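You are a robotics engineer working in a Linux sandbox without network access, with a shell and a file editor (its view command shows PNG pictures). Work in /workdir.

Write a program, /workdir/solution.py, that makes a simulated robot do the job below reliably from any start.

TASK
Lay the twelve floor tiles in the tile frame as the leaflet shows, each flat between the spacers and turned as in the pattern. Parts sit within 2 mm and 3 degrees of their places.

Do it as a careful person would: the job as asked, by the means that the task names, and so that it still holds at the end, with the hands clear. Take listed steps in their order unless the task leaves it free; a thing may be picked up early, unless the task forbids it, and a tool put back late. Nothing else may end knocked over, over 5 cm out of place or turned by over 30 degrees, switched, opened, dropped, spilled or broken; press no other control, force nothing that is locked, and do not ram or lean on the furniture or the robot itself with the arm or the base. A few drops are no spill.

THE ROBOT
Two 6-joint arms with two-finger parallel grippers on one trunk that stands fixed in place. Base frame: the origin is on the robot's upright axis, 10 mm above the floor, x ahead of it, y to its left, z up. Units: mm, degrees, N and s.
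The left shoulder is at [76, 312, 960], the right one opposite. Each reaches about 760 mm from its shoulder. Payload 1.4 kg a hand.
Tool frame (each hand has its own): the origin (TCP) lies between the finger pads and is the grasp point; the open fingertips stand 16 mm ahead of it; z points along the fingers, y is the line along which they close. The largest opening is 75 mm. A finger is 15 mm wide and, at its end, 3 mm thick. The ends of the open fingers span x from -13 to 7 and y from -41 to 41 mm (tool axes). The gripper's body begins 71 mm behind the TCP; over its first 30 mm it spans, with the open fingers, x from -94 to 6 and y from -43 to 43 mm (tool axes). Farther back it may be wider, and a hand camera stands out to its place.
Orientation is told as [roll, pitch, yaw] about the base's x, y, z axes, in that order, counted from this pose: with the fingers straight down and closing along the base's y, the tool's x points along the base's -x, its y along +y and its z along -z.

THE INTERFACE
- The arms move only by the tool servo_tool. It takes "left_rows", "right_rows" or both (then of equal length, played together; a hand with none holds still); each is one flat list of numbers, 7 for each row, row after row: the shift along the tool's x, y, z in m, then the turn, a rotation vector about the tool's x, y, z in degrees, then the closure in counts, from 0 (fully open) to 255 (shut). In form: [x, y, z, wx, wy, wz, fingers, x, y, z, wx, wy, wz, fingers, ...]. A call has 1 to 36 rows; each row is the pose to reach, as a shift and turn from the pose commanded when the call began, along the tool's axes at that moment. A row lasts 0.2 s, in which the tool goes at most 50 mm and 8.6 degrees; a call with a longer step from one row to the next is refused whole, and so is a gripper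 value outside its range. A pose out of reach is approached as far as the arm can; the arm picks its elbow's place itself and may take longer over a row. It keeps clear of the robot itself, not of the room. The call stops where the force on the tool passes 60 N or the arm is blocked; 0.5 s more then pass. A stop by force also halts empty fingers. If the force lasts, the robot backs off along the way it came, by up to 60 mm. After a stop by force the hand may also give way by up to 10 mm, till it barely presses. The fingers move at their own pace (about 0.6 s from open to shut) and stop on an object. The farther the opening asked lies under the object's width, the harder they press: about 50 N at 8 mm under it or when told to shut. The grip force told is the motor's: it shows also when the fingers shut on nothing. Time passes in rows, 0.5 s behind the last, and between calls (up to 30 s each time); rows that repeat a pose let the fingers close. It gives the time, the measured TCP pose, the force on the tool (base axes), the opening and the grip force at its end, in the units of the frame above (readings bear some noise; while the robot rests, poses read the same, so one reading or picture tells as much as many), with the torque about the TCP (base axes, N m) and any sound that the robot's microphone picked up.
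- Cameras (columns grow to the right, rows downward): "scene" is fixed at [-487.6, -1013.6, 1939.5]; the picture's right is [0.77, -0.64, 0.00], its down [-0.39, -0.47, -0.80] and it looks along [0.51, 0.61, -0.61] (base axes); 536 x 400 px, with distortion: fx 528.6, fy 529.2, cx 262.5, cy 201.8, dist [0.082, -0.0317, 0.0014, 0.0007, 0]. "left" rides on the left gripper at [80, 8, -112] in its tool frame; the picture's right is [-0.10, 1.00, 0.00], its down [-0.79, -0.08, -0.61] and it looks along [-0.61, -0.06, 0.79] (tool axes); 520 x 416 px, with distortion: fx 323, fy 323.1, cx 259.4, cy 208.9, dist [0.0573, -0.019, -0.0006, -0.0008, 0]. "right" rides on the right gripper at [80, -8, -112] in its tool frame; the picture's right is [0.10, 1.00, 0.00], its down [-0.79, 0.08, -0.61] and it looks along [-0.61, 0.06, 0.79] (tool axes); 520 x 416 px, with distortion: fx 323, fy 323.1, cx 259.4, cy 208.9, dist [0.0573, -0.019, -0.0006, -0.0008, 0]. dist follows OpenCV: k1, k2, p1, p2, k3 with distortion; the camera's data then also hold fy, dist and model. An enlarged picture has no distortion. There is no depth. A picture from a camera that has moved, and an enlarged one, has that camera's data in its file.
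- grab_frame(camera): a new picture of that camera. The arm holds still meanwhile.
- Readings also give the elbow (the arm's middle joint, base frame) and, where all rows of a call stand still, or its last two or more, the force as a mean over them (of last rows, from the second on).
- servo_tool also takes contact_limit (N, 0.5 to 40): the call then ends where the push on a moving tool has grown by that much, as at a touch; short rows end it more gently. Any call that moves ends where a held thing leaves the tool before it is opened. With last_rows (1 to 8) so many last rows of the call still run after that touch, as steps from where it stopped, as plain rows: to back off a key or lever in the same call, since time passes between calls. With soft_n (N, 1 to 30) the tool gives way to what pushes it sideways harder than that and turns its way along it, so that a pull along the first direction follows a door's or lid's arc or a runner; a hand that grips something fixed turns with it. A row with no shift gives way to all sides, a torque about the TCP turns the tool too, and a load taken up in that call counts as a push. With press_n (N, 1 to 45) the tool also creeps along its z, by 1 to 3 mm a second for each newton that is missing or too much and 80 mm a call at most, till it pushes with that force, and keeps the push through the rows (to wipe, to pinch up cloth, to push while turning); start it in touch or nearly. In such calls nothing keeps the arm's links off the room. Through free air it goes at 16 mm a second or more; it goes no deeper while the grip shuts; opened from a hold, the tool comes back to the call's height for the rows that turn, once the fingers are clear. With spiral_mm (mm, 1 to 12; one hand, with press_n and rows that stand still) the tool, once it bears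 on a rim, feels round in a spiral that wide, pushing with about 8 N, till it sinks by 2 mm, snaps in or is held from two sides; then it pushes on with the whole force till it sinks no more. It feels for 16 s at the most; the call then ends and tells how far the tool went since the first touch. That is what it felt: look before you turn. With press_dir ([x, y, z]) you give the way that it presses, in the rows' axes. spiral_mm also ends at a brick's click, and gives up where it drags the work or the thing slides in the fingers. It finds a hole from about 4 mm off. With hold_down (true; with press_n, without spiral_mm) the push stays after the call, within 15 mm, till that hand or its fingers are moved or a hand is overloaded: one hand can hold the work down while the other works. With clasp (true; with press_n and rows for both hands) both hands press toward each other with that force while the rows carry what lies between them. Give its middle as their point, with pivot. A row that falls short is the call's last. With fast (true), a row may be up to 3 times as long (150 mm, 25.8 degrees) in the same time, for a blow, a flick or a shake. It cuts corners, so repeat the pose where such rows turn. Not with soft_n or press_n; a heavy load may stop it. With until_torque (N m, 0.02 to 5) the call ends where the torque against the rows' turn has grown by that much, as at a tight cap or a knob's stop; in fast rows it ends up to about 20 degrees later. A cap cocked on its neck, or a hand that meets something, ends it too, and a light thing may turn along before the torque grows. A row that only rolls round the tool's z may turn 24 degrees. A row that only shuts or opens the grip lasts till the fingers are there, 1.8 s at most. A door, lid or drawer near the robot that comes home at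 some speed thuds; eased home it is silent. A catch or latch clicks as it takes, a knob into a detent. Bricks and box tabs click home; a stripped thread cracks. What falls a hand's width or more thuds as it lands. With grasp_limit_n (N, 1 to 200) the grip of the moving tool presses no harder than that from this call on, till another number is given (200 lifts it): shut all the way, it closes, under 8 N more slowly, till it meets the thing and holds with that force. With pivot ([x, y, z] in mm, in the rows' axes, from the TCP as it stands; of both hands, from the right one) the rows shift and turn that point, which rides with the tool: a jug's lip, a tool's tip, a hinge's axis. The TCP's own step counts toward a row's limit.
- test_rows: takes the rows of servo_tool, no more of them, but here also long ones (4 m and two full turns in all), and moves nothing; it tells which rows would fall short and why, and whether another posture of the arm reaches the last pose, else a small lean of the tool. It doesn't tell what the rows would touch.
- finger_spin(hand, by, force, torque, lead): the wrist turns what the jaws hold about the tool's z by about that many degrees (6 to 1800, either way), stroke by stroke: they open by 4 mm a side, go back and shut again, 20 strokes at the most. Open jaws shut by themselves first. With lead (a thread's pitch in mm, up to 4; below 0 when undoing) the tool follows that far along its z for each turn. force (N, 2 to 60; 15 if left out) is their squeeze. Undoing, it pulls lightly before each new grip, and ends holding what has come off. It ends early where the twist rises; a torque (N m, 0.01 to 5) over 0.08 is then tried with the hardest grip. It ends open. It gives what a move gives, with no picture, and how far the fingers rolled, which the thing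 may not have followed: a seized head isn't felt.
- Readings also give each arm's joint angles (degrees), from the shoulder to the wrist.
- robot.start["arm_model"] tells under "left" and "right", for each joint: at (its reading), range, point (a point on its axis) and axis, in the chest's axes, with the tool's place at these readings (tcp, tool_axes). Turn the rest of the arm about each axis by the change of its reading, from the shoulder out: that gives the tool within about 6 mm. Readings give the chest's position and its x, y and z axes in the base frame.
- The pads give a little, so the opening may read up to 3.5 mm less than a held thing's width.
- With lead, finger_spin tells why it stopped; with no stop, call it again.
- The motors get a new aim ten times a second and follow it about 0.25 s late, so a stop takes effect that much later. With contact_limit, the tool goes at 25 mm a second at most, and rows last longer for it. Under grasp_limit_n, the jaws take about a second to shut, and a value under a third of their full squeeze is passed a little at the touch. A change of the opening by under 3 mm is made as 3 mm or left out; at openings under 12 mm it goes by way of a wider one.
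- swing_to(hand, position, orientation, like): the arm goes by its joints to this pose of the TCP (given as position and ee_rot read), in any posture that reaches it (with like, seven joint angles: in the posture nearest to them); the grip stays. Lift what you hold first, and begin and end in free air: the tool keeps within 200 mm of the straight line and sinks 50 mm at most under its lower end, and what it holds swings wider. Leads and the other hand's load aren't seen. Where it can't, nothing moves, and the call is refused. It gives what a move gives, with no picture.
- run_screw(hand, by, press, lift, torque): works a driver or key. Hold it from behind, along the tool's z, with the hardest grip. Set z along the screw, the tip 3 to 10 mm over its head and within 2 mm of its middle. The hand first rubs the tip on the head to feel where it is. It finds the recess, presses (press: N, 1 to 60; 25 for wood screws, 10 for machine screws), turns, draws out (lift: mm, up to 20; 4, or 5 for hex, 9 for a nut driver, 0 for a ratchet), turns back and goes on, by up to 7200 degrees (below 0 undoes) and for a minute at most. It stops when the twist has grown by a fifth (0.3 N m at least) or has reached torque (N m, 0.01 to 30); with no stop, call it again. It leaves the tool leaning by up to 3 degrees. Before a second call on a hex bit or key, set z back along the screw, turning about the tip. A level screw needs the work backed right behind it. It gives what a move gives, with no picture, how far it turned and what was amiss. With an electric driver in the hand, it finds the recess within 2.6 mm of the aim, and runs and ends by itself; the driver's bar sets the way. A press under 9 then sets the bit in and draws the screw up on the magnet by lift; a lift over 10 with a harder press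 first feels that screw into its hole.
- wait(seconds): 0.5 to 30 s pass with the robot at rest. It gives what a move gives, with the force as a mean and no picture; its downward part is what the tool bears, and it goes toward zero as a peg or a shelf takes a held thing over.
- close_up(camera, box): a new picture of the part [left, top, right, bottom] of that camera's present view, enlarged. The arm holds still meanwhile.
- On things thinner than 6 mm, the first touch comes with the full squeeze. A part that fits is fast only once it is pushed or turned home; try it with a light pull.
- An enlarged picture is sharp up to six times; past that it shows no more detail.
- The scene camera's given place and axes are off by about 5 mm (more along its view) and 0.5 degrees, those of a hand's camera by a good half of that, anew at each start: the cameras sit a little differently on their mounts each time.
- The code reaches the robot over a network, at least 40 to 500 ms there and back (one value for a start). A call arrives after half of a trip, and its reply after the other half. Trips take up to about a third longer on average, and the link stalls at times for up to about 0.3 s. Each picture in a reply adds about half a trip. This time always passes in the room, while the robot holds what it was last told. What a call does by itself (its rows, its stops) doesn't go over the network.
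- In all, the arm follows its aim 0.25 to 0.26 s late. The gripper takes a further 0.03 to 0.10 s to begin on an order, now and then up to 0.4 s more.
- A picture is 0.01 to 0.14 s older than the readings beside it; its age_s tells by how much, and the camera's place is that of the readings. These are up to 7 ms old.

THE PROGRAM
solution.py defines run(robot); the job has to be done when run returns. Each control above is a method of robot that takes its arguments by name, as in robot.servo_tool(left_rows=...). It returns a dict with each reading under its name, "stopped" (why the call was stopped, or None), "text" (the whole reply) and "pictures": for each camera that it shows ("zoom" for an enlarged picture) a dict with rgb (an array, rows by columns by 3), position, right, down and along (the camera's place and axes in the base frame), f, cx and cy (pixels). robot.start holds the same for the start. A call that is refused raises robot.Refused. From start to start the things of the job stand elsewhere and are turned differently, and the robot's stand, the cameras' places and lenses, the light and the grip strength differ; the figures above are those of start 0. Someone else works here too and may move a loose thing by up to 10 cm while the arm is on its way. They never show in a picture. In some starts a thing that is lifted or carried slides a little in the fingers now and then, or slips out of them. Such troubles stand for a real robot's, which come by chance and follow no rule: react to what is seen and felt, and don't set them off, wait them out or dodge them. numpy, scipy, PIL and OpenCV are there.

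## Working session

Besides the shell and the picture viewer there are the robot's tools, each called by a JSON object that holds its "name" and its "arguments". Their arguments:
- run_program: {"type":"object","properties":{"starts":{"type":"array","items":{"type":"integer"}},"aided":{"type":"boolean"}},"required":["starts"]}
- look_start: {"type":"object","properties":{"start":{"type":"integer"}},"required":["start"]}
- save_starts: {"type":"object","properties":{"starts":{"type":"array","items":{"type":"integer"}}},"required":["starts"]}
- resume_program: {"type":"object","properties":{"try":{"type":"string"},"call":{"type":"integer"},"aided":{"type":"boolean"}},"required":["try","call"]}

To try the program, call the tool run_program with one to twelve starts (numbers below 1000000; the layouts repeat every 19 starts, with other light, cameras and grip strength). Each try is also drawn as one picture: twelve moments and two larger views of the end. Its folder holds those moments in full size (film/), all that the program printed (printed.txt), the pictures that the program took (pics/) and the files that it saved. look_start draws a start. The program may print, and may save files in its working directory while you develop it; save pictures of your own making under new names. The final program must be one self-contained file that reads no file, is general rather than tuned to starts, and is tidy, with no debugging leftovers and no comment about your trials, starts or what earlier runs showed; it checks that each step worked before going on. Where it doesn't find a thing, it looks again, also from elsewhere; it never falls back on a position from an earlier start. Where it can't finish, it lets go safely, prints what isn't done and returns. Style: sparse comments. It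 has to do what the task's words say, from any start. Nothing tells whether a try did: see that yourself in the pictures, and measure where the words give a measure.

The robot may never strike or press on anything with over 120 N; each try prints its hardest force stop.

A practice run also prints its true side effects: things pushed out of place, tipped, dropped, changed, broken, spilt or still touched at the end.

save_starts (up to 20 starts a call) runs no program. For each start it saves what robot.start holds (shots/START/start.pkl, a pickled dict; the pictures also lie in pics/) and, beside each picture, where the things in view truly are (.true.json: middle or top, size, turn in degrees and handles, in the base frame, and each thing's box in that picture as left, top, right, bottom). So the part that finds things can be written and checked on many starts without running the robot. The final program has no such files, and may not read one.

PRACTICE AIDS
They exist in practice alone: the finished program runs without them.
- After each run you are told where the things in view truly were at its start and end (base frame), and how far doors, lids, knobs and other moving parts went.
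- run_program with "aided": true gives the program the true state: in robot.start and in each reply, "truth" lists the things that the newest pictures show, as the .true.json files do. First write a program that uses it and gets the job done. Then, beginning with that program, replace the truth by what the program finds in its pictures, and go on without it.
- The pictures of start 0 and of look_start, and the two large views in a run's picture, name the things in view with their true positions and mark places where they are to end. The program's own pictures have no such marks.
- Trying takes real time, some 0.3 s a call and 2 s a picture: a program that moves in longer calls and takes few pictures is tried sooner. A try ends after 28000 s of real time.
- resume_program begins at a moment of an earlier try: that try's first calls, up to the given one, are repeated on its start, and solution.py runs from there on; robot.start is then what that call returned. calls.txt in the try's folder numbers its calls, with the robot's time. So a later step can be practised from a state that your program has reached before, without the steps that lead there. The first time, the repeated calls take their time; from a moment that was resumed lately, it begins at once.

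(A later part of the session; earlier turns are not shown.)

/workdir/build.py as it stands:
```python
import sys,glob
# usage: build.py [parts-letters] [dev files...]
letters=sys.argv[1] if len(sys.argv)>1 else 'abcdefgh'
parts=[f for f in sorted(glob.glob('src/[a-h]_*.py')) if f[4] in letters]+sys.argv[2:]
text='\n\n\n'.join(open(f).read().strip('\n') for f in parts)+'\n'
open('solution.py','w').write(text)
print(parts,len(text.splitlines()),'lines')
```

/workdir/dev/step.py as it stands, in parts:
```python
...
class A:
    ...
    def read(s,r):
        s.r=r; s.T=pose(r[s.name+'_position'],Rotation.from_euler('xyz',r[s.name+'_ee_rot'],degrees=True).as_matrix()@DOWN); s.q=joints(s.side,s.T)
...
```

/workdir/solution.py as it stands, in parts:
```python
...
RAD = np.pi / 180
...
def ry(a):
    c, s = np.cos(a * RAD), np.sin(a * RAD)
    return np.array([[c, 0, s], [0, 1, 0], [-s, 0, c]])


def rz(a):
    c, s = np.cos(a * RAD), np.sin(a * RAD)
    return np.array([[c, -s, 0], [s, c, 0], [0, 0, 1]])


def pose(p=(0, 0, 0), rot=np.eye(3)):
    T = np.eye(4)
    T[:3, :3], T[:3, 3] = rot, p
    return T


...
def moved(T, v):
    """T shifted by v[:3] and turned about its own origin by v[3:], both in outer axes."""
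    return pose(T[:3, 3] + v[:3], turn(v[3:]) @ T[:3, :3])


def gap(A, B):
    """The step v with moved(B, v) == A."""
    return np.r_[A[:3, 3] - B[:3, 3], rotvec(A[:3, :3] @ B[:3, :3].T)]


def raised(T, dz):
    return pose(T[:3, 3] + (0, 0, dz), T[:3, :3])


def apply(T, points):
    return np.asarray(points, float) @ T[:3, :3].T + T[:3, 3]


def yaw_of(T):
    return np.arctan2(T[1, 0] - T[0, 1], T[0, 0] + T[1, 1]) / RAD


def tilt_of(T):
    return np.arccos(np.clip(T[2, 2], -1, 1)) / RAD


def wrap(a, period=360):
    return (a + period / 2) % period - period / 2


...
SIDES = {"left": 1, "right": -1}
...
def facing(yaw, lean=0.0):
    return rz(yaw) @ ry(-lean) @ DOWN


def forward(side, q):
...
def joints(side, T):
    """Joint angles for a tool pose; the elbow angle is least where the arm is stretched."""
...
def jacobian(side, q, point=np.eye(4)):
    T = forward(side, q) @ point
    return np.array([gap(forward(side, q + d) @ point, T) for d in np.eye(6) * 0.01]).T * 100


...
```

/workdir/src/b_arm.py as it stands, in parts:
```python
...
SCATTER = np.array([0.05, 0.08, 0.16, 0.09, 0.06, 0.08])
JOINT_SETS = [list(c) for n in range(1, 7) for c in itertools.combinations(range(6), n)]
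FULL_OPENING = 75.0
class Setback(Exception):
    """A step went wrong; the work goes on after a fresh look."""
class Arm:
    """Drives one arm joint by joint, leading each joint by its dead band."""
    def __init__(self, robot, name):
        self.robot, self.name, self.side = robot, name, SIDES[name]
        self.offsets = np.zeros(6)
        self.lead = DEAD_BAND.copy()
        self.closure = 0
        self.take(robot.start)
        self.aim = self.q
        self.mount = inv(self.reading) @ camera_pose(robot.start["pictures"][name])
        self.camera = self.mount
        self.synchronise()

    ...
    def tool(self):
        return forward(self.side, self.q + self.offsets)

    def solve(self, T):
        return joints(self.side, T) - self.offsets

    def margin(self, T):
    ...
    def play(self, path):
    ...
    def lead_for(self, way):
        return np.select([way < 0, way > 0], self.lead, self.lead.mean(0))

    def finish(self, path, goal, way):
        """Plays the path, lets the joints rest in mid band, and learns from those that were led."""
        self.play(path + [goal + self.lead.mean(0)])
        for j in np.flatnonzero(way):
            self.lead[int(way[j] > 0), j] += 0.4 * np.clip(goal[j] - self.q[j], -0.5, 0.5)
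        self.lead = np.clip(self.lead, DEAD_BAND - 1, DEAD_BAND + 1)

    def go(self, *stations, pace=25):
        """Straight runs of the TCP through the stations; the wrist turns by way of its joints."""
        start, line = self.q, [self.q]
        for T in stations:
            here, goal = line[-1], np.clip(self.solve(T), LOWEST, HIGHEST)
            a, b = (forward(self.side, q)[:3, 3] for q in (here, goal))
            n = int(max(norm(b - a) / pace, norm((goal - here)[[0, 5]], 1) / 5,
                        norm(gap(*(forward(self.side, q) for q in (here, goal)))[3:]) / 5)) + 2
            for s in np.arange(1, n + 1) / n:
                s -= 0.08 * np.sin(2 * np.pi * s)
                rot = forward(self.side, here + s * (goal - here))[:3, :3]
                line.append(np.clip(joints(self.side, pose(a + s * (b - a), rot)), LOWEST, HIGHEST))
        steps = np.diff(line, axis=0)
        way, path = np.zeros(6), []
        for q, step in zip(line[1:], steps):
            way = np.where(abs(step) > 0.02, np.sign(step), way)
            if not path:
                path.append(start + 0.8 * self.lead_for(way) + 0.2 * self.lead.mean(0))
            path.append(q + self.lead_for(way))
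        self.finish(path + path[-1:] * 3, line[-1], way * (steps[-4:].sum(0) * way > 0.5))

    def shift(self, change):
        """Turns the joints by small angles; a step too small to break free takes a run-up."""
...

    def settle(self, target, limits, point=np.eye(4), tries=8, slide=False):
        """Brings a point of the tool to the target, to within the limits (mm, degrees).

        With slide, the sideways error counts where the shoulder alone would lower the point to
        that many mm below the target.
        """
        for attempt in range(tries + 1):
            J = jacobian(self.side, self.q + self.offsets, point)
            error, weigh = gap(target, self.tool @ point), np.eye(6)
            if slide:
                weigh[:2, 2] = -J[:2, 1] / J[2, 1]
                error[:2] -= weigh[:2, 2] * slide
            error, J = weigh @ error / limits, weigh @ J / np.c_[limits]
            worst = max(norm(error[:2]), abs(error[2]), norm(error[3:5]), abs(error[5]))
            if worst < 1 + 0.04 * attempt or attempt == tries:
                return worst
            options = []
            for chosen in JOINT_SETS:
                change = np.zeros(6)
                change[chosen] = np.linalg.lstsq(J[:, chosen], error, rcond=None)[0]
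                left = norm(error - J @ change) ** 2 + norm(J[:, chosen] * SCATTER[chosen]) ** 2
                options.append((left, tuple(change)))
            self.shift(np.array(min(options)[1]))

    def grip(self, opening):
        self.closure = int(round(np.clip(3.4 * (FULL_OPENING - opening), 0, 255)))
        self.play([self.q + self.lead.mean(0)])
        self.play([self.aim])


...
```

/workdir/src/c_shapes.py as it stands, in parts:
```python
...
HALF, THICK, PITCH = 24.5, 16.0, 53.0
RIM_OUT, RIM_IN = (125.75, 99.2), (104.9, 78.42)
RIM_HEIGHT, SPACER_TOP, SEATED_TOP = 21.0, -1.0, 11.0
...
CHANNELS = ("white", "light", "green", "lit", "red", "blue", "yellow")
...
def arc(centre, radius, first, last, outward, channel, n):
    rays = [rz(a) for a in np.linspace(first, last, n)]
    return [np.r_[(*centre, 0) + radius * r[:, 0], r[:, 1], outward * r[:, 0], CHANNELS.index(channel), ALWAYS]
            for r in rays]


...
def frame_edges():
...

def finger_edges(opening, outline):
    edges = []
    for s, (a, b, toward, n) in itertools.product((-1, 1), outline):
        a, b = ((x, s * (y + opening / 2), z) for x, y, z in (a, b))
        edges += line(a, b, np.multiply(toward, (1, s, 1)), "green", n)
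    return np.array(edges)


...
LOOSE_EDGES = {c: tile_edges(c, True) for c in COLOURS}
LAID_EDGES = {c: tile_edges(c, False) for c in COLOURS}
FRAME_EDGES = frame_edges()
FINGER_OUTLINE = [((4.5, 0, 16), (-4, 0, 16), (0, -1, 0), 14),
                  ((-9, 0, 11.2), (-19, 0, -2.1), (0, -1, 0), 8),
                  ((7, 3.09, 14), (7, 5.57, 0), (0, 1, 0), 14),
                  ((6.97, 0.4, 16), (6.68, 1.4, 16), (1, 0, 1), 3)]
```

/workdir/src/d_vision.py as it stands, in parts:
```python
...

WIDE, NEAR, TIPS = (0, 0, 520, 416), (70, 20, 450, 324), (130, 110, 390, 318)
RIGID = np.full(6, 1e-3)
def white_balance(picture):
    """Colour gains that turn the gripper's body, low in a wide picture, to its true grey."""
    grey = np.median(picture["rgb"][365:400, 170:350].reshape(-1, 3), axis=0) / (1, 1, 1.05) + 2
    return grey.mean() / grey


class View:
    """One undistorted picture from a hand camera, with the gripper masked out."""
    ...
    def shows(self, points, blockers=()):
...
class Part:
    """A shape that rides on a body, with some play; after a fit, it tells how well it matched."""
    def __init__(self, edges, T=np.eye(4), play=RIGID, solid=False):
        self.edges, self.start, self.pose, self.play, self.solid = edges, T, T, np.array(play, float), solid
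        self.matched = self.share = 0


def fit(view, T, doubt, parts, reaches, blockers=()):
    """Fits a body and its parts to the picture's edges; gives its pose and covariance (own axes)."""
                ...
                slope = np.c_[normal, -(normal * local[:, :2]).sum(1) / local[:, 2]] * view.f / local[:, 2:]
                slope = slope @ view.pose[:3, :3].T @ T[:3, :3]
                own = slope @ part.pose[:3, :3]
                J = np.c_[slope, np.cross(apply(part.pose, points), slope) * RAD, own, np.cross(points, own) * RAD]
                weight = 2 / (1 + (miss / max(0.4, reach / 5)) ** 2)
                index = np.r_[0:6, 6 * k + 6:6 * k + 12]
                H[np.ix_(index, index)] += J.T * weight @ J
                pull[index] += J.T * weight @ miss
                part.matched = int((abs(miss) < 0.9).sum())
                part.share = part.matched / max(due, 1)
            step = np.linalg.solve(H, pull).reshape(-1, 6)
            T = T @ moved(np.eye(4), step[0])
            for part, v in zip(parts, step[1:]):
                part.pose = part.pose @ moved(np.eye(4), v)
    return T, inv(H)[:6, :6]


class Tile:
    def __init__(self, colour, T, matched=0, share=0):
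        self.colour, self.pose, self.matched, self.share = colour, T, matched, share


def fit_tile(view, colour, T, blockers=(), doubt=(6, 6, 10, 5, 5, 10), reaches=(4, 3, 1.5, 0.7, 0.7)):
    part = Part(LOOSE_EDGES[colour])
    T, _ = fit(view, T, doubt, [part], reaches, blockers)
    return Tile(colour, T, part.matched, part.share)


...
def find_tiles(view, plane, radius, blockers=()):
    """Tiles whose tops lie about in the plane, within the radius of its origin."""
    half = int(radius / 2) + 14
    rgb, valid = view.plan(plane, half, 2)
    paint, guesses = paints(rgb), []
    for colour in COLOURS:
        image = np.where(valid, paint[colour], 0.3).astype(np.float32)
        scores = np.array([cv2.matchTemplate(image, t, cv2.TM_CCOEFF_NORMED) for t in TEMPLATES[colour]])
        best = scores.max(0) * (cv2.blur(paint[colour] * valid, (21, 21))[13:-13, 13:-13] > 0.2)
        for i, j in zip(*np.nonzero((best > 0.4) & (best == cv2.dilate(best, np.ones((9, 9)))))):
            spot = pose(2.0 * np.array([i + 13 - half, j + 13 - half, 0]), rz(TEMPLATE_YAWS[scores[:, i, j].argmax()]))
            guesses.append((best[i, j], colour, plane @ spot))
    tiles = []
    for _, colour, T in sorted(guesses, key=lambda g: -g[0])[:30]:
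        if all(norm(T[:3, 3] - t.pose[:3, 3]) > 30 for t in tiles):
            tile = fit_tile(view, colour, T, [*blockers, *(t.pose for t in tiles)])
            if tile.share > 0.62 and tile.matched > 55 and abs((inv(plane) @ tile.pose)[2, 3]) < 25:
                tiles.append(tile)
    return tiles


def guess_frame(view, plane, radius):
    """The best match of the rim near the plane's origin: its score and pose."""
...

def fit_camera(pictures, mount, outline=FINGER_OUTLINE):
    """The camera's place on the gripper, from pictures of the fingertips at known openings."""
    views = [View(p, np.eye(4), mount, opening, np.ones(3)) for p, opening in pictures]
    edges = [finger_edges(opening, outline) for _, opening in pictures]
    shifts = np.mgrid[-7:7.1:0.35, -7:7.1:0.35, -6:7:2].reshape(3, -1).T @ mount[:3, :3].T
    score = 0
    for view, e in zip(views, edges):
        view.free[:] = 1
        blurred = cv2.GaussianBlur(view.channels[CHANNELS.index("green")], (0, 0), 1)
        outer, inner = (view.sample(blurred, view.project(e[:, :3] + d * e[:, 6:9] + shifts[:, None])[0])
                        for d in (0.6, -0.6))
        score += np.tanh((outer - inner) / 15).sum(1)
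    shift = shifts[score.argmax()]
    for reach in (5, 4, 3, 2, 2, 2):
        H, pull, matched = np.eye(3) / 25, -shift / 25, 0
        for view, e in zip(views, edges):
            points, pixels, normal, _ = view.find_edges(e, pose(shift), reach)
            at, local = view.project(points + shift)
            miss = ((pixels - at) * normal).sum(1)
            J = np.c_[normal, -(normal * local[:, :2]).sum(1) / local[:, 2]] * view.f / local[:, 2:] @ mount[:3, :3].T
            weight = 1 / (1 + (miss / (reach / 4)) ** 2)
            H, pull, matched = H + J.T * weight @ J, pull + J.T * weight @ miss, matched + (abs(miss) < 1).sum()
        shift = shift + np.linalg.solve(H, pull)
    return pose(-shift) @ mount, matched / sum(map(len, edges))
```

```bash
cd /workdir; python3 - <<'EOF'
s=open('src/b_arm.py').read()
s=s.replace('''        self.offsets = np.zeros(6)
''','''        self.offsets, self.flange = np.zeros(6), np.eye(4)
        self.gains, self.parked = [], False
''')
s=s.replace('''        return forward(self.side, self.q + self.offsets)

    def solve(self, T):
        return joints(self.side, T) - self.offsets
''','''        return forward(self.side, self.q + self.offsets) @ self.flange

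    @property
    def holding(self):
        return self.closure == 255 and 2 * HALF - 6 < self.width < 2 * HALF + 3

    def solve(self, T):
        return joints(self.side, T @ inv(self.flange)) - self.offsets
''')
s=s.replace("jacobian(self.side, self.q + self.offsets, point)","jacobian(self.side, self.q + self.offsets, self.flange @ point)")
s=s.replace('''        start, line = self.q, [self.q]
''','''        start, line = self.q, [self.q]
        self.parked = False
''')
i=s.index('    def settle('); j=s.index('    def grip(')
s=s[:i]+'''    def misfit(self, target, limits, point, slide=0):
        """The error of a point of the tool and its Jacobian, both in units of the limits.

        With slide, the sideways error counts where the shoulder alone would lower the point to
        that many mm below the target.
        """
        J = jacobian(self.side, self.q + self.offsets, self.flange @ point)
        error, weigh = gap(target, self.tool @ point), np.eye(6)
        if slide:
            weigh[:2, 2] = -J[:2, 1] / J[2, 1]
            error[:2] -= weigh[:2, 2] * slide
        error = weigh @ error / limits
        worst = max(norm(error[:2]), abs(error[2]), norm(error[3:5]), abs(error[5]))
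        return worst, error, weigh @ J / np.c_[limits]

    def settle(self, target, limits, point=np.eye(4), slide=0, tries=10):
        """Corrects again and again, each time by those joints that promise the least error."""
        for attempt in range(tries):
            worst, error, J = self.misfit(target, limits, point, slide)
            if worst < 1 + 0.03 * attempt:
                return
            options = []
            for chosen in JOINT_SETS:
                change = np.zeros(6)
                change[chosen] = np.linalg.lstsq(J[:, chosen], error, rcond=None)[0]
                left = norm(error - J @ change) ** 2 + norm(J[:, chosen] * SCATTER[chosen]) ** 2
                options.append((left, tuple(change)))
            self.shift(np.clip(min(options)[1], -3, 3))

    def sink(self, depth):
        """Lowers (or lifts) the tool by the shoulder alone, which keeps it on a known arc."""
        rate = jacobian(self.side, self.q + self.offsets)[2, 1]
        goal = self.q - np.eye(6)[1] * depth / rate
        lead = self.lead_for(np.sign(goal - self.q))
        path = [self.q + s * (goal - self.q) + lead for s in (0, 0.25, 0.5, 0.75, 1, 1, 1)]
        self.finish(path, goal, np.zeros(6))

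'''+s[j:]
s=s.replace('''        self.play([self.q + self.lead.mean(0)])
        self.play([self.aim])
''','''        self.play([self.q + self.lead.mean(0)] * 5)

    def snap(self, box):
        return self.robot.close_up(camera=self.name, box=list(box))["pictures"]["zoom"]

    def look(self):
        picture = self.snap(WIDE)
        self.gains.append(white_balance(picture))
        return View(picture, self.tool, self.camera, self.width, np.median(self.gains, axis=0))

    def viewpoint(self, point, distance, swing=0, leans=(0, 10, 20, 30, 40)):
        """A pose within reach that shows the point clear of the fingers, or None."""
        bearing = np.arctan2(point[1] - 300 * self.side, point[0] - 60) / RAD
        for lean in leans:
            rot = facing(bearing + swing, lean)
            T = pose(point - rot @ (distance * ry(-24)[:, 2] + self.camera[:3, 3]), rot)
            if self.margin(T) > 3 and T[0, 3] > 230 and T[2, 3] > point[2] + 70:
                return T
''')
open('src/b_arm.py','w').write(s)
s=open('src/d_vision.py').read()
s=s.replace("WIDE, NEAR, TIPS = (0, 0, 520, 416), (70, 20, 450, 324), (130, 110, 390, 318)","WIDE, TIPS = (0, 0, 520, 416), (130, 110, 390, 318)")
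s=s.replace('''        self.colour, self.pose, self.matched, self.share = colour, T, matched, share
''','''        self.colour, self.pose, self.matched, self.share = colour, T, matched, share
        self.sure = share > 0.72 and matched > 50
''')
s=s.replace("if tile.share > 0.62 and tile.matched > 55 and abs(","if tile.sure and abs(")
open('src/d_vision.py','w').write(s)
s=open('src/c_shapes.py').read()
s=s.replace('''FRAME_EDGES = frame_edges()
''','''FRAME_EDGES = frame_edges()
RIM_EDGES, SPACER_EDGES = (FRAME_EDGES[FRAME_EDGES[:, 9] == CHANNELS.index(c)] for c in ("yellow", "light"))
''')
s=s.replace('''def finger_edges(opening, outline):
    edges = []
    for s, (a, b, toward, n) in itertools.product((-1, 1), outline):''','''def finger_edges(opening):
    edges = []
    for s, (a, b, toward, n) in itertools.product((-1, 1), FINGER_OUTLINE):''')
s+='''

def outline(x, y, n):
    t = np.linspace(-1, 1, n)
    return np.array([p for a in t for s in (-1, 1) for p in ((a * x, s * y, 0), (s * x, a * y, 0))])


TILE_OUTLINE, RIM_OUTLINE = outline(HALF, HALF, 15), outline(*RIM_OUT, 40)


class Cell:
    """A place in the pattern: every tile turns its x side (a red one its x-y corner) inward."""

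    def __init__(self, column, row):
        x, y = (column - 1.5) * PITCH, (row - 1) * PITCH
        at_end, outer = column in (0, 3), row != 1
        self.column, self.row = column, row
        self.colour = "red" if at_end and outer else "blue" if at_end or outer else "yellow"
        inward = np.arctan2(-np.sign(y), -np.sign(x) * (at_end or not outer)) / RAD
        self.pose = pose((x, y, SEATED_TOP), rz(inward - 45 * (self.colour == "red")))
        self.laid = None
'''
open('src/c_shapes.py','w').write(s)
s=open('src/d_vision.py').read()
s=s.replace("def fit_camera(pictures, mount, outline=FINGER_OUTLINE):","def fit_camera(pictures, mount):").replace("finger_edges(opening, outline)","finger_edges(opening)")
open('src/d_vision.py','w').write(s)
EOF
cat > src/e_bench.py <<'EOF'
# ---------------------------------------------------------------- what is known of the bench

ARM_DOUBT = np.array([0.8, 0.7, 1.2, 2, 2.5, 2.5, 8, 5, 6, 0.4, 0.7, 0.01])
LAID_PLAY = (0.7, 0.7, 0.1, 0.1, 0.1, 1)


class Bench:
    """The frame, the tiles, and each arm's errors, which are learnt from views of the frame."""

    def __init__(self, arms):
        self.arms = arms
        self.cells = [Cell(column, row) for row in range(3) for column in range(4)]
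        self.loose, self.occupied = [], []
        self.frame = None
        self.state = np.zeros(28)
        self.cov = np.diag(np.r_[ARM_DOUBT, ARM_DOUBT, np.full(4, 50)] ** 2)
        for arm in arms:
            self.update(lambda x: (self.tool(arm, x) - arm.reading)[:3, 3], np.full(3, 3.0))

    def tool(self, arm, state):
        x = state[12 * self.arms.index(arm):]
        return forward(arm.side, arm.q + x[:6]) @ moved(np.eye(4), x[6:12])

    def update(self, misfit, noise):
        """One Kalman step toward misfit(state) == 0."""
        error = misfit(self.state)
        H = np.array([misfit(self.state + d) - error for d in np.eye(28) * 0.01]).T * 100
        gain = self.cov @ H.T @ inv(H @ self.cov @ H.T + np.diag(noise ** 2))
        self.state, self.cov = self.state - gain @ error, self.cov - gain @ H @ self.cov
        for arm, x in zip(self.arms, self.state[:24].reshape(2, 12)):
            arm.offsets, arm.flange = x[:6], moved(np.eye(4), x[6:])

    def learn(self, arm, seen, afresh=False):
        """Takes in a sighting of the frame; afresh where it is new or has been moved."""
        def frame(x):
            return pose(x[24:27], rz(x[27]))

        if afresh:
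            self.state[24:] = *seen[:3, 3], yaw_of(seen)
            self.cov[24:], self.cov[:, 24:] = 0, 0
        self.cov[24:, 24:] += np.diag([50, 50, 50, 50] if afresh else [0.3, 0.3, 0, 0.1]) ** 2
        tool_in_frame = inv(seen) @ arm.tool
        self.update(lambda x: gap(frame(x) @ tool_in_frame, self.tool(arm, x)), np.repeat([1, 0.25], 3))
        self.frame = frame(self.state)

    def laid(self):
        return [c for c in self.cells if c.laid is not None]

    def fit_frame(self, view, T, blockers=(), rough=False):
        """The frame's pose as this view shows it and how many edge points tell so, or None."""
        rim, spacers = Part(RIM_EDGES), Part(SPACER_EDGES)
        tiles = [Part(LAID_EDGES[c.colour], c.laid, LAID_PLAY, solid=True) for c in self.laid()]
        if rough:
            T, _ = fit(view, T, (15, 15, 15, 4, 4, 5), [rim], (14, 12, 9, 6, 4),
                       [*blockers, *(T @ t.pose for t in tiles)])
        parts = [rim, spacers, *tiles]
        T, _ = fit(view, T, (5, 5, 5, 1, 1, 2), parts, (4, 3, 2, 1, 0.6, 0.6), blockers)
        matched = sum(p.matched for p in parts)
        if matched > 70 and matched > 0.6 * sum(p.due for p in parts):
            return T, rim.matched
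        return None, 0

    def sight_frame(self, arm, view, blockers=()):
        """Follows the frame from close by; gives its pose where the arm now reckons it."""
        for rough in (False, True):
            seen, _ = self.fit_frame(view, self.frame, blockers, rough)
            if seen is not None and tilt_of(seen) < 3:
                before = arm.tool
                self.learn(arm, seen, afresh=norm(gap(inv(seen) @ before, inv(self.frame) @ before)[:3]) > 6)
                return arm.tool @ inv(before) @ seen
        raise FrameLost("the frame is not where it was")

    def sight_tiles(self, view, plane, radius):
        """Brings the list of loose tiles up to date within the radius of the plane's origin."""
        found = find_tiles(view, plane, radius)
        laid = [self.frame @ c.laid for c in self.laid()]
        for tile in list(self.loose):
            others = [t.pose for t in self.loose if t is not tile]
            inside = abs((inv(plane) @ tile.pose)[:2, 3]).max() < radius - 25
            in_sight = inside and view.shows(apply(tile.pose, 1.3 * TILE_OUTLINE), others).mean() > 0.9
            if in_sight or any(apart(tile.pose, t.pose) < 36 for t in found):
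                self.loose.remove(tile)
        found = [t for t in found if all(apart(t.pose, T) > 22 or t.pose[2, 3] > T[2, 3] + 9 for T in laid)]
        self.loose += found
        return found

    def finger_room(self, tile, k):
        """The narrower of the two gaps that the fingers would stand in."""
        things = [apply(t.pose, TILE_OUTLINE) for t in self.loose if t is not tile]
        things += [apply(self.frame @ c.laid, TILE_OUTLINE) for c in self.laid()]
        x, y, z = apply(inv(tile.pose @ pose(rot=rz(90 * k))), np.vstack(things + [apply(self.frame, RIM_OUTLINE)])).T
        return (abs(y[(abs(x) < 19) & (z > -GRIP_DEPTH - 0.5)]) - HALF).min(initial=40)

    def neighbours(self, cell):
        """Directions, in the cell's own axes, in which laid tiles adjoin it."""
        steps = [(inv(cell.pose) @ c.pose)[:3, 3] for c in self.laid()]
        return np.array([s / PITCH for s in steps if 1 < norm(s) < PITCH + 1]).reshape(-1, 3)


class FrameLost(Setback):
    pass


def apart(A, B):
    return norm(A[:2, 3] - B[:2, 3])
EOF
sed -i 's/        self.matched = self.share = 0/        self.matched = self.due = 0/; s/                part.matched = int((abs(miss) < 0.9).sum())/                part.matched, part.due = int((abs(miss) < 0.9).sum()), due/; /part.share = part.matched/d; s/return Tile(colour, T, part.matched, part.share)/return Tile(colour, T, part.matched, part.matched \/ max(part.due, 1))/' src/d_vision.py
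cat > src/f_plan.py <<'EOF'
# ---------------------------------------------------------------- planning

GRIP_DEPTH = 5.5
LEANS = (0, 8, 16, 22, 28, 33, 38)
FINGERTIPS = np.array([(x, y, 16) for x in (-5.5, 6.5) for y in (-HALF, HALF)])


def grasp(k, lean):
    """The tool's pose on a tile: a shallow grip, so that the fingers need little room beside it."""
    rot = facing(90 * k, lean)
    p = -rot @ (min(3, lean / 5), 0, 16)
    p[2] = -GRIP_DEPTH - (FINGERTIPS @ rot.T)[:, 2].min()
    return pose(p, rot)


def effort(arm, T):
    """How awkward it is to work at this pose; infinite where it is out of reach."""
    margin = min(arm.margin(T), arm.margin(raised(T, 50)) + 2)
    if margin < 3:
        return np.inf
    overhang = apply(T, [(-94, y, -71) for y in (-50, 50)])[:, 0].max() - 640
    return 0.15 * max(0, 12 - margin) + 0.03 * max(0, overhang)


def holds(arms, T):
    """Every way to hold a tile at this pose, with its cost."""
    costs = {(arm, k, lean): effort(arm, T @ grasp(k, lean)) + lean / 25 + (lean / 30) ** 2
             for arm in arms for k in range(4) for lean in LEANS}
    return {hold: cost for hold, cost in costs.items() if cost < np.inf}


def plan(bench, cell, spot, failures):
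    """The best tile for the cell, how to hold it, and where to set it down first if it must
    be turned or handed over. None where no tile can be brought there."""
    beside = bench.neighbours(cell)
    into = {hold: cost + 0.7 * abs(beside @ rz(90 * hold[1])[:, 1]).sum()
            for hold, cost in holds(bench.arms, bench.frame @ cell.pose).items()}
    stages = [(T, holds(bench.arms, T)) for T in (pose(spot, rz(yaw)) for yaw in range(0, 360, 15))]
    options = []
    for tile in (t for t in bench.loose if t.colour == cell.colour):
        tight = [0.5 * max(0, 16 - room) + 3 * max(0, 8 - room) for room in (bench.finger_room(tile, k) for k in (0, 1))]
        failed = 4 * sum(apart(tile.pose, T) < 20 for T in failures)
        out = {hold: cost + tight[hold[1] % 2] + failed for hold, cost in holds(bench.arms, tile.pose).items()}
        options += [(out[hold] + into[hold], tile, hold, None) for hold in out if hold in into]
        for T, there in stages:
            onward = min((there[hold] + into[hold] for hold in into if hold in there), default=np.inf)
            options += [(out[hold] + there[hold] + onward + 6, tile, hold, T) for hold in out if hold in there]
    cost, *choice = min(options, key=lambda option: option[0], default=(np.inf,))
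    return choice if cost < np.inf else None
EOF
cat > src/g_job.py <<'EOF'
# ---------------------------------------------------------------- the job

BENCH_GUESS = 760
FRAME_SEARCH = [(500, 100), (480, 240), (520, -40), (400, 100), (600, 100), (480, 380), (480, -180)]
TILE_SEARCH = [(440, 330), (440, 520), (570, 520), (570, 330), (440, -180), (440, -380), (570, -380), (570, -180),
               (440, 80), (590, 80), (310, 80), (320, 400), (320, -250), (480, 680), (480, -540)]
PICK_LIMITS = np.array([1.2, 1.2, 0.7, 1.2, 1.2, 1.2])
HOVER_LIMITS = np.array([1.5, 1.5, 3, 1.5, 1.5, 1.5])
CELL_LIMITS = np.array([0.4, 0.4, 1.8, 1.2, 1.2, 0.5])
SPACER_HEIGHT = THICK - SEATED_TOP + SPACER_TOP
UNDERSIDE = pose((0, 0, -THICK))


class Job:
    def __init__(self, robot):
        self.arms = [Arm(robot, name) for name in SIDES]
        self.bench = Bench(self.arms)
        self.spot, self.held, self.failures = None, None, []

    # ---- getting about

    def rim_level(self):
        return BENCH_GUESS if self.bench.frame is None else self.bench.frame[2, 3]

    def lifted(self, T):
        return raised(T, max(0, self.rim_level() + 66 - T[2, 3]))

    def travel(self, arm, T):
        stations = [self.lifted(arm.tool), self.lifted(T), T]
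        arm.go(*[B for A, B in zip([arm.tool] + stations, stations) if B is T or norm(gap(A, B)) > 2])

    def park(self, arm):
        if not arm.parked:
            self.travel(arm, pose((260, 470 * arm.side, 970), facing(0)))
            arm.parked = True

    def visit(self, arm, T):
        for other in self.arms:
            if other is not arm:
                self.park(other)
        self.travel(arm, T)

    def look_at(self, point, distance=380, swing=0, arms=None):
        """Looks at a point with the first arm that can; gives the arm and the view, or Nones."""
        for arm in arms or sorted(self.arms, key=lambda a: -a.side * (point[1] + 20)):
            T = arm.viewpoint(np.array(point, float), distance, swing)
            if T is not None:
                self.visit(arm, T)
                return arm, arm.look()
        return None, None

    # ---- finding things

    def calibrate_camera(self, arm):
        best = 0
        for y, lean in ((200, -10), (330, -10), (120, 10)):
            self.visit(arm, pose((270, y * arm.side, 900), facing(0, lean)))
            pictures = []
            for opening in (22, 49, FULL_OPENING):
                arm.grip(opening)
                pictures.append((arm.snap(TIPS), arm.width))
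            camera, share = fit_camera(pictures, arm.mount)
            if share > best:
                arm.camera, best = camera, share
            if share > 0.8:
                break

    def catch_frame(self, arm, view, near, radius):
        """Seeks the whole frame in a view; gives its pose if sure, and else a guess or None."""
        score, guess = guess_frame(view, pose(near), radius)
        if score < 0.15:
            return None, None
        if self.bench.frame is not None and abs(wrap(yaw_of(guess) - yaw_of(self.bench.frame))) > 90:
            guess = guess @ pose(rot=rz(180))
        seen, on_rim = self.bench.fit_frame(view, guess, rough=True)
        return seen if on_rim > 220 and tilt_of(seen) < 8 else None, guess

    def find_frame(self):
        known = [] if self.bench.frame is None else [self.bench.frame[:2, 3]]
        for swing, place in itertools.product((0, 35), known + FRAME_SEARCH):
            point = (*place, self.rim_level())
            for _ in range(3):
                arm, view = self.look_at(point, swing=swing)
                seen, guess = self.catch_frame(arm, view, point, 240) if arm else (None, None)
                if seen is not None:
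                    self.bench.learn(arm, seen, afresh=True)
                    return
                if guess is None:
                    break
                point = guess[:3, 3]
        raise Setback("the frame is nowhere to be seen")

    def calibrate_arm(self, arm):
        for distance, swing in ((380, 0), (300, 50), (300, -50), (260, 0)):
            if self.look_at(self.bench.frame[:3, 3], distance, swing, [arm])[0]:
                pass

    def survey(self, swing=0):
        """Looks over the bench until every tile is accounted for."""
        for place in TILE_SEARCH:
            if len(self.bench.loose) + len(self.bench.laid()) >= 12:
                break
            self.look_around((*place, self.rim_level() + 7), 360, swing)

    def look_around(self, point, distance, swing=0):
        arm, view = self.look_at(point, distance, swing)
        if arm:
            self.bench.sight_tiles(view, pose(point), 230)

    def find_spot(self):
        """A bare patch of bench between the arms, for turning tiles and handing them over."""
        level = self.rim_level() - RIM_HEIGHT
        for swing, centre in itertools.product((0, 30), ((310, 0), (310, -70), (310, 70))):
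            arm, view = self.look_at((*centre, level), 330, swing)
            if not arm:
                continue
            rgb, valid = view.plan(pose((*centre, level)), 80, 2)
            image = np.log(cv2.medianBlur(np.clip(rgb, 1, 255).astype(np.uint8), 9) + 10.0)
            busy = (np.hypot(*np.gradient(image, axis=(0, 1))).max(2) > 0.035) | ~valid
            room = 2 * cv2.distanceTransform(np.pad(~busy, 1).astype(np.uint8), cv2.DIST_L2, 5)[1:-1, 1:-1]
            places = centre + 2 * (np.argwhere(room > 55) - 80)
            taken = np.vstack([apply(self.bench.frame, RIM_OUTLINE)]
                              + [apply(t.pose, 1.6 * TILE_OUTLINE) for t in self.bench.loose])[:, :2]
            for place in sorted(places, key=lambda p: norm(p - (310, 0))):
                if place[0] >= 250 and norm(taken - place, axis=1).min() > 70:
                    self.spot = np.array([*place, level + THICK])
                    return
        raise Setback("no bare patch of bench was found")

    def sight_held(self, arm, view):
        """Measures how the tile sits between the fingers."""
        expected = view.tool @ self.held.pose
        tile = fit_tile(view, self.held.colour, expected)
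        if not tile.sure:
            tile = next((t for t in find_tiles(view, expected, 24) if t.colour == self.held.colour), tile)
        if not (tile.sure and arm.holding):
            raise Setback("the tile is not seen in the fingers")
        self.held.pose = inv(view.tool) @ tile.pose
        return tile.pose

    # ---- handling a tile

    def pick(self, tile, hold):
        """Takes the tile up; False where it turns out to lie otherwise than planned."""
        arm, k, lean = hold
        self.visit(arm, raised(tile.pose @ grasp(k, lean), 38))
        found = self.bench.sight_tiles(arm.look(), pose(tile.pose[:3, 3]), 150)
        same = [t for t in found if t.colour == tile.colour and apart(t.pose, tile.pose) < 25
                and abs(wrap(yaw_of(t.pose) - yaw_of(tile.pose))) < 10]
        if not same:
            if tile in self.bench.loose:
                self.bench.loose.remove(tile)
            return False
        tile = same[0]
        spare = np.clip((self.bench.finger_room(tile, k) - 4) / 2, 2, 8)
        arm.grip(2 * (HALF + spare))
        above = raised(tile.pose @ grasp(k, lean), GRIP_DEPTH + 7)
        arm.go(above, pace=10)
        arm.settle(above, HOVER_LIMITS)
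        arm.go(tile.pose @ grasp(k, lean), pace=4)
        for _ in range(4):
            arm.settle(tile.pose @ grasp(k, lean), PICK_LIMITS)
            seen = fit_tile(arm.look(), tile.colour, tile.pose, [t.pose for t in self.bench.loose if t is not tile])
            if not seen.sure:
                raise Setback("the tile is not between the fingers")
            tile.pose = seen.pose
            if arm.misfit(tile.pose @ grasp(k, lean), PICK_LIMITS, np.eye(4))[0] < 1.5:
                break
        else:
            raise Setback("the fingers do not get round the tile")
        self.held = Tile(tile.colour, inv(arm.tool) @ tile.pose)
        self.bench.loose.remove(tile)
        arm.grip(0)
        if not arm.holding:
            raise Setback("the fingers shut on something else")
        arm.go(raised(arm.tool, 20), pace=6)
        return True

    def let_go(self, arm, opening):
        arm.grip(opening)
        self.held = None
        arm.sink(-8)
        arm.go(raised(arm.tool, 30), pace=10)

    def set_down(self, arm, T):
        """Lowers the tile till the bench bears it."""
        self.visit(arm, raised(T, 25) @ inv(self.held.pose))
        self.sight_held(arm, arm.look())
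        tile, target = Tile(self.held.colour, T), T @ inv(self.held.pose)
        arm.go(raised(target, 8), pace=8)
        arm.settle(raised(target, 8), 2 * HOVER_LIMITS)
        for depth in (8, 16):
            arm.go(raised(target, -depth), pace=3)
            if arm.tool[2, 3] > target[2, 3] - depth + 4:
                break
        else:
            raise Setback("the bench does not bear the tile")
        tile.pose = arm.tool @ self.held.pose
        self.let_go(arm, FULL_OPENING)
        self.bench.loose.append(tile)

    def sight_cell(self, arm, cell):
        view = arm.look()
        tile = self.sight_held(arm, view)
        return self.bench.sight_frame(arm, view, [tile]) @ cell.pose

    def lay(self, arm, cell):
        away = -2 * self.bench.neighbours(cell).sum(0)
        self.visit(arm, self.bench.frame @ cell.pose @ pose(away + (0, 0, 34)) @ inv(self.held.pose))
        for _ in range(4):
            seat = self.sight_cell(arm, cell)
            above, beside = (seat @ pose(away + (0, 0, height)) @ inv(self.held.pose) for height in (22, 10))
            arm.go(above, pace=8)
            arm.settle(above, HOVER_LIMITS)
            arm.go(beside, pace=4)
            if self.insert(arm, cell):
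                self.let_go(arm, 2 * HALF + 3)
                return
            arm.sink(-8)
            arm.go(above, pace=6)
        raise Setback("the tile does not go into its cell")

    def insert(self, arm, cell):
        for attempt in range(6):
            seat = self.sight_cell(arm, cell)
            target, point = seat @ pose((0, 0, SPACER_HEIGHT + 4.5 - THICK)), self.held.pose @ UNDERSIDE
            if arm.misfit(target, CELL_LIMITS, point, 5.2)[0] < 1.3 + 0.05 * attempt:
                break
            arm.settle(target, CELL_LIMITS, point, 5.2)
        else:
            return False
        for _ in range(3):
            height = (inv(seat) @ arm.tool @ self.held.pose)[2, 3]
            if height < 1.2:
                break
            arm.sink(height + 0.5)
        seat = self.sight_cell(arm, cell)
        return apply(inv(seat) @ arm.tool @ self.held.pose, TILE_OUTLINE)[:, 2].max() < SPACER_HEIGHT - 0.7

    def inspect(self, arm, cell, guess):
        """Where the tile lies against its place in the cell, or None."""
        view = arm.look()
        tile = fit_tile(view, cell.colour, self.bench.frame @ guess,
                        [self.bench.frame @ c.laid for c in self.bench.laid() if c is not cell], edges=LAID_EDGES)
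        seat = self.bench.sight_frame(arm, view, [tile.pose]) @ cell.pose
        return inv(seat) @ arm.tool @ inv(view.tool) @ tile.pose if tile.sure else None

    def fill(self, cell):
        """One step toward having the cell filled."""
        choice = plan(self.bench, cell, self.spot, self.failures)
        if choice is None:
            raise Setback("no tile")
        tile, hold, stage = choice
        arm = hold[0]
        if not self.pick(tile, hold):
            return
        if stage is not None:
            self.set_down(arm, stage)
            return
        self.lay(arm, cell)
        off = self.inspect(arm, cell, cell.pose)
        cell.laid = cell.pose @ off

    def work(self):
        for arm in self.arms:
            self.calibrate_camera(arm)
        self.find_frame()
        for arm in self.arms[::-1]:
            self.calibrate_arm(arm)
        self.survey()
        self.find_spot()
        for cell in self.order():
            while cell.laid is None:
                self.fill(cell)
        for arm in self.arms:
            self.park(arm)

    def order(self):
        """Row by row from the far one, and along each row toward the robot."""
        row_way, column_way = np.sign(self.bench.frame[0, [1, 0]] + 1e-9)
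        return sorted(self.bench.cells, key=lambda c: (-row_way * c.row, -column_way * c.column))


def run(robot):
    Job(robot).work()
EOF
python3 - <<'EOF'
s=open('/workdir/src/g_job.py').read()
s=s.replace('''            if self.look_at(self.bench.frame[:3, 3], distance, swing, [arm])[0]:
                pass
''','''            _, view = self.look_at(self.bench.frame[:3, 3], distance, swing, [arm])
            seen = view and self.catch_frame(arm, view, self.bench.frame[:3, 3], 48)[0]
            if seen is not None:
                self.bench.learn(arm, seen)
''')
open('/workdir/src/g_job.py','w').write(s)
s=open('/workdir/src/d_vision.py').read()
s=s.replace('''def fit_tile(view, colour, T, blockers=(), doubt=(6, 6, 10, 5, 5, 10), reaches=(4, 3, 1.5, 0.7, 0.7)):
    part = Part(LOOSE_EDGES[colour])
    T, _ = fit(view, T, doubt, [part], reaches, blockers)''','''def fit_tile(view, colour, T, blockers=(), edges=LOOSE_EDGES):
    part = Part(edges[colour])
    T, _ = fit(view, T, (6, 6, 10, 5, 5, 10), [part], (4, 3, 1.5, 0.7, 0.7), blockers)''')
open('/workdir/src/d_vision.py','w').write(s)
EOF
cat > dev/trace.py <<'EOF'
import pickle, time, traceback, functools
np.set_printoptions(precision=2,suppress=True,linewidth=220,floatmode='fixed')
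OUT=open('trace.txt','w'); VIEWS=[]; N={'calls':0}; JOB=[]; DEPTH=[0]
def say(*a):
    print(f"[{N['calls']:4d}]"+' '*DEPTH[0],*a,file=OUT,flush=True)
class Counted:
    def __init__(s,r): s.r=r; s.start=r.start; s.Refused=r.Refused
    def __getattr__(s,n):
        def f(**k):
            N['calls']+=1; d=getattr(s.r,n)(**k); N['last']=d
            if d.get('stopped') or 'as far as' in d['text'] or 'sound' in d['text']: say('REPLY',n,d.get('stopped'),[l for l in d['text'].split('\n') if not l.startswith(('left_','right_','chest','time_s'))])
            return d
        return f
def show(x):
    if isinstance(x,np.ndarray) and x.shape==(4,4): return f"<{x[:3,3]} y{yaw_of(x):.1f} t{tilt_of(x):.1f}>"
    if isinstance(x,Arm): return x.name[0].upper()
    if isinstance(x,Tile): return f"{x.colour}{show(x.pose)} {x.share:.2f}/{x.matched}"
    if isinstance(x,Cell): return f"cell{x.column}{x.row}"
    if isinstance(x,View): return f"v{x.n}"
    if isinstance(x,(list,tuple)): return '('+', '.join(map(show,x))+')'
    if isinstance(x,float): return f'{x:.2f}'
    if isinstance(x,(Job,Bench)): return ''
    return str(x)
def wrapf(owner,name,before=True,after=None):
    f=owner[name] if isinstance(owner,dict) else getattr(owner,name)
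    def g(*a,**k):
        if before: say(name,*map(show,a))
        DEPTH[0]+=1; c=N['calls']
        try: r=f(*a,**k)
        except Setback as e: say('!!',name,e); raise
        finally: DEPTH[0]-=1
        if after: say(' ->',name,after(r,a,k,N['calls']-c))
        return r
    if isinstance(owner,dict): owner[name]=g
    else: setattr(owner,name,g)
_look=Arm.look; _snap=Arm.snap
def snap(s,box):
    p=_snap(s,box); N['pic']=p; return p
def look(s):
    v=_look(s); v.n=N['calls']; j=JOB[0]; p=dict(N['pic']); p.pop('rgb')
    VIEWS.append(dict(n=v.n,arm=s.name,pic=p,tool=v.tool,camera=s.camera,width=s.width,gain=np.median(s.gains,axis=0),q=s.q,frame=j.bench.frame,
      laid=[c.laid for c in j.bench.cells],held=j.held and (j.held.colour,j.held.pose),loose=[(t.colour,t.pose) for t in j.bench.loose])); return v
Arm.look=look; Arm.snap=snap
G=globals()
def rel(T): return gap(T,np.eye(4))
for n in ('set_down','lay','let_go','find_frame','survey','find_spot','recover','nudge','search','check_all','fill'):
    if hasattr(Job,n): wrapf(Job,n)
wrapf(Job,'pick',True,lambda r,a,k,c:f"{r} w={a[2][0].width} f={a[2][0].reply[a[2][0].name+'_gripper_force']} calls={c}")
wrapf(Job,'insert',False,lambda r,a,k,c:f"{r} calls={c}")
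wrapf(Job,'inspect',False,lambda r,a,k,c:None if r is None else rel(r))
wrapf(Job,'sight_cell',False,lambda r,a,k,c:f"off {rel(inv(r)@a[1].tool@a[0].held.pose)} tips {apply(inv(a[0].held.pose),FINGERTIPS)[:,2].min():.1f}")
wrapf(Job,'catch_frame',False,lambda r,a,k,c:show(r))
wrapf(Bench,'sight_tiles',False,lambda r,a,k,c:f"{len(r)} found, {len(a[0].loose)} loose")
wrapf(Arm,'settle',False,lambda r,a,k,c:f"calls={c} {a[0].misfit(a[1],a[2],a[3] if len(a)>3 else np.eye(4),a[4] if len(a)>4 else 0)[0]:.2f}")
wrapf(G,'fit_camera',False,lambda r,a,k,c:f"{r[0][:3,3]-a[1][:3,3]} {r[1]:.2f}")
wrapf(G,'plan',False,lambda r,a,k,c:show(r))
_learn=Bench.learn; OBS=[]
def learn(s,arm,seen,afresh=False):
    OBS.append((N['calls'],arm.name,arm.q,inv(arm.tool)@seen,afresh))
    if s.frame is not None:
        e=gap(s.frame@inv(seen)@arm.tool,arm.tool)
        if afresh or norm(e[:3])>2.5 or norm(e[3:])>1: say('learn',arm.name,afresh,e)
    _learn(s,arm,seen,afresh)
Bench.learn=learn
_init=Job.__init__
def init(s,robot): JOB.append(s); _init(s,robot)
Job.__init__=init
_run=run
def run(robot):
    t=time.time()
    try: _run(Counted(robot))
    except Exception: say(traceback.format_exc()); print(traceback.format_exc()[-600:])
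    finally:
        say('state',JOB[0].bench.state,'spot',JOB[0].spot,'real',round(time.time()-t),'cpu',round(time.process_time()))
        pickle.dump(dict(views=VIEWS,obs=OBS),open('log.pkl','wb'))
EOF
python3 build.py abcdefg dev/trace.py; python3 -c "
exec(open('solution.py').read().split('import pickle, time')[0])
for c in [Cell(a,b) for b in range(3) for a in range(4)]: print(c.colour,c.pose[:2,3],round(yaw_of(c.pose)))"
```

```text
['src/a_geom.py', 'src/b_arm.py', 'src/c_shapes.py', 'src/d_vision.py', 'src/e_bench.py', 'src/f_plan.py', 'src/g_job.py', 'dev/trace.py'] 1166 lines
red [-79.5 -53. ] 0
blue [-26.5 -53. ] 90
blue [ 26.5 -53. ] 90
red [ 79.5 -53. ] 90
blue [-79.5   0. ] 0
yellow [-26.5   0. ] 0
yellow [26.5  0. ] -180
blue [79.5  0. ] -180
red [-79.5  53. ] -90
blue [-26.5  53. ] -90
blue [26.5 53. ] -90
red [79.5 53. ] -180
```

{"name": "run_program", "arguments": {"starts": [9]}}

```text
start 9: the program ran to its end; ended at 335 s after 159 calls; force stops 0; side effects: ht tile11 is still touched; picture: runs/011_start9/film.png
truly, at the start (base frame, mm): tile frame middle [486.0, 54.0, 754.0], turned -94.0 degrees; red corner tile middle [483.0, -166.0, 763.0], turned -8.0 degrees; blue border tile middle [458.0, 402.0, 763.0], turned -96.0 degrees; blue border tile middle [474.0, -248.0, 763.0], turned 176.0 degrees; red corner tile middle [466.0, 484.0, 763.0], turned -7.0 degrees; blue border tile middle [449.0, 320.0, 763.0], turned -95.0 degrees; yellow centre tile middle [465.0, -329.0, 763.0], turned -8.0 degrees; yellow centre tile middle [539.0, 394.0, 763.0], turned -6.0 degrees; blue border tile middle [402.0, -157.0, 763.0], turned 86.0 degrees; red corner tile middle [384.0, -320.0, 763.0], turned -97.0 degrees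; blue border tile middle [558.0, 467.0, 763.0], turned -56.0 degrees; blue border tile middle [393.0, -239.0, 763.0], turned -8.0 degrees; red corner tile middle [530.0, 325.0, 763.0], turned -7.0 degrees; second tile board middle [433.0, -243.0, 749.0], turned -96.0 degrees; first tile board middle [498.0, 398.0, 749.0], turned -96.0 degrees
truly, at the end (base frame, mm): tile frame middle [486.0, 54.0, 754.0], turned -94.0 degrees; red corner tile middle [483.0, -166.0, 763.0], turned -8.0 degrees; blue border tile middle [458.0, 402.0, 763.0], turned -96.0 degrees; blue border tile middle [474.0, -248.0, 763.0], turned 176.0 degrees; red corner tile middle [466.0, 484.0, 763.0], turned -7.0 degrees; blue border tile middle [449.0, 320.0, 763.0], turned -95.0 degrees; yellow centre tile middle [465.0, -329.0, 763.0], turned -8.0 degrees; yellow centre tile middle [539.0, 394.0, 763.0], turned -6.0 degrees; blue border tile middle [402.0, -157.0, 763.0], turned 86.0 degrees; red corner tile middle [384.0, -320.0, 763.0], turned -97.0 degrees; blue border tile middle [558.0, 467.0, 763.0], turned -56.0 degrees; blue border tile middle [393.0, -239.0, 763.0], turned -8.0 degrees; red corner tile middle [545.0, 130.0, 790.0], turned -94.0 degrees; tile leaflet middle [744.0, 53.0, 876.0], turned -91.0 degrees; first tile board middle [498.0, 398.0, 749.0], turned -96.0 degrees; second tile board middle [433.0, -243.0, 749.0], turned -96.0 degrees
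ot))
         ~~~~^^^^^^^^^^^^^^^^
  File "solution.py", line 1089, in run
    Job(robot).work()
    ~~~~~~~~~~~~~~~^^
  File "solution.py", line 1078, in work
    self.fill(cell)
    ~~~~~~~~~^^^^^^
  File "solution.py", line 1120, in g
    try: r=f(*a,**k)
           ~^^^^^^^^
  File "solution.py", line 1064, in fill
    self.lay(arm, cell)
    ~~~~~~~~^^^^^^^^^^^
  File "solution.py", line 1120, in g
    try: r=f(*a,**k)
           ~^^^^^^^^
  File "solution.py", line 1025, in lay
    raise Setback("the tile does not go into its cell")
<run_path>.Setback: the tile does not go into its cell
```

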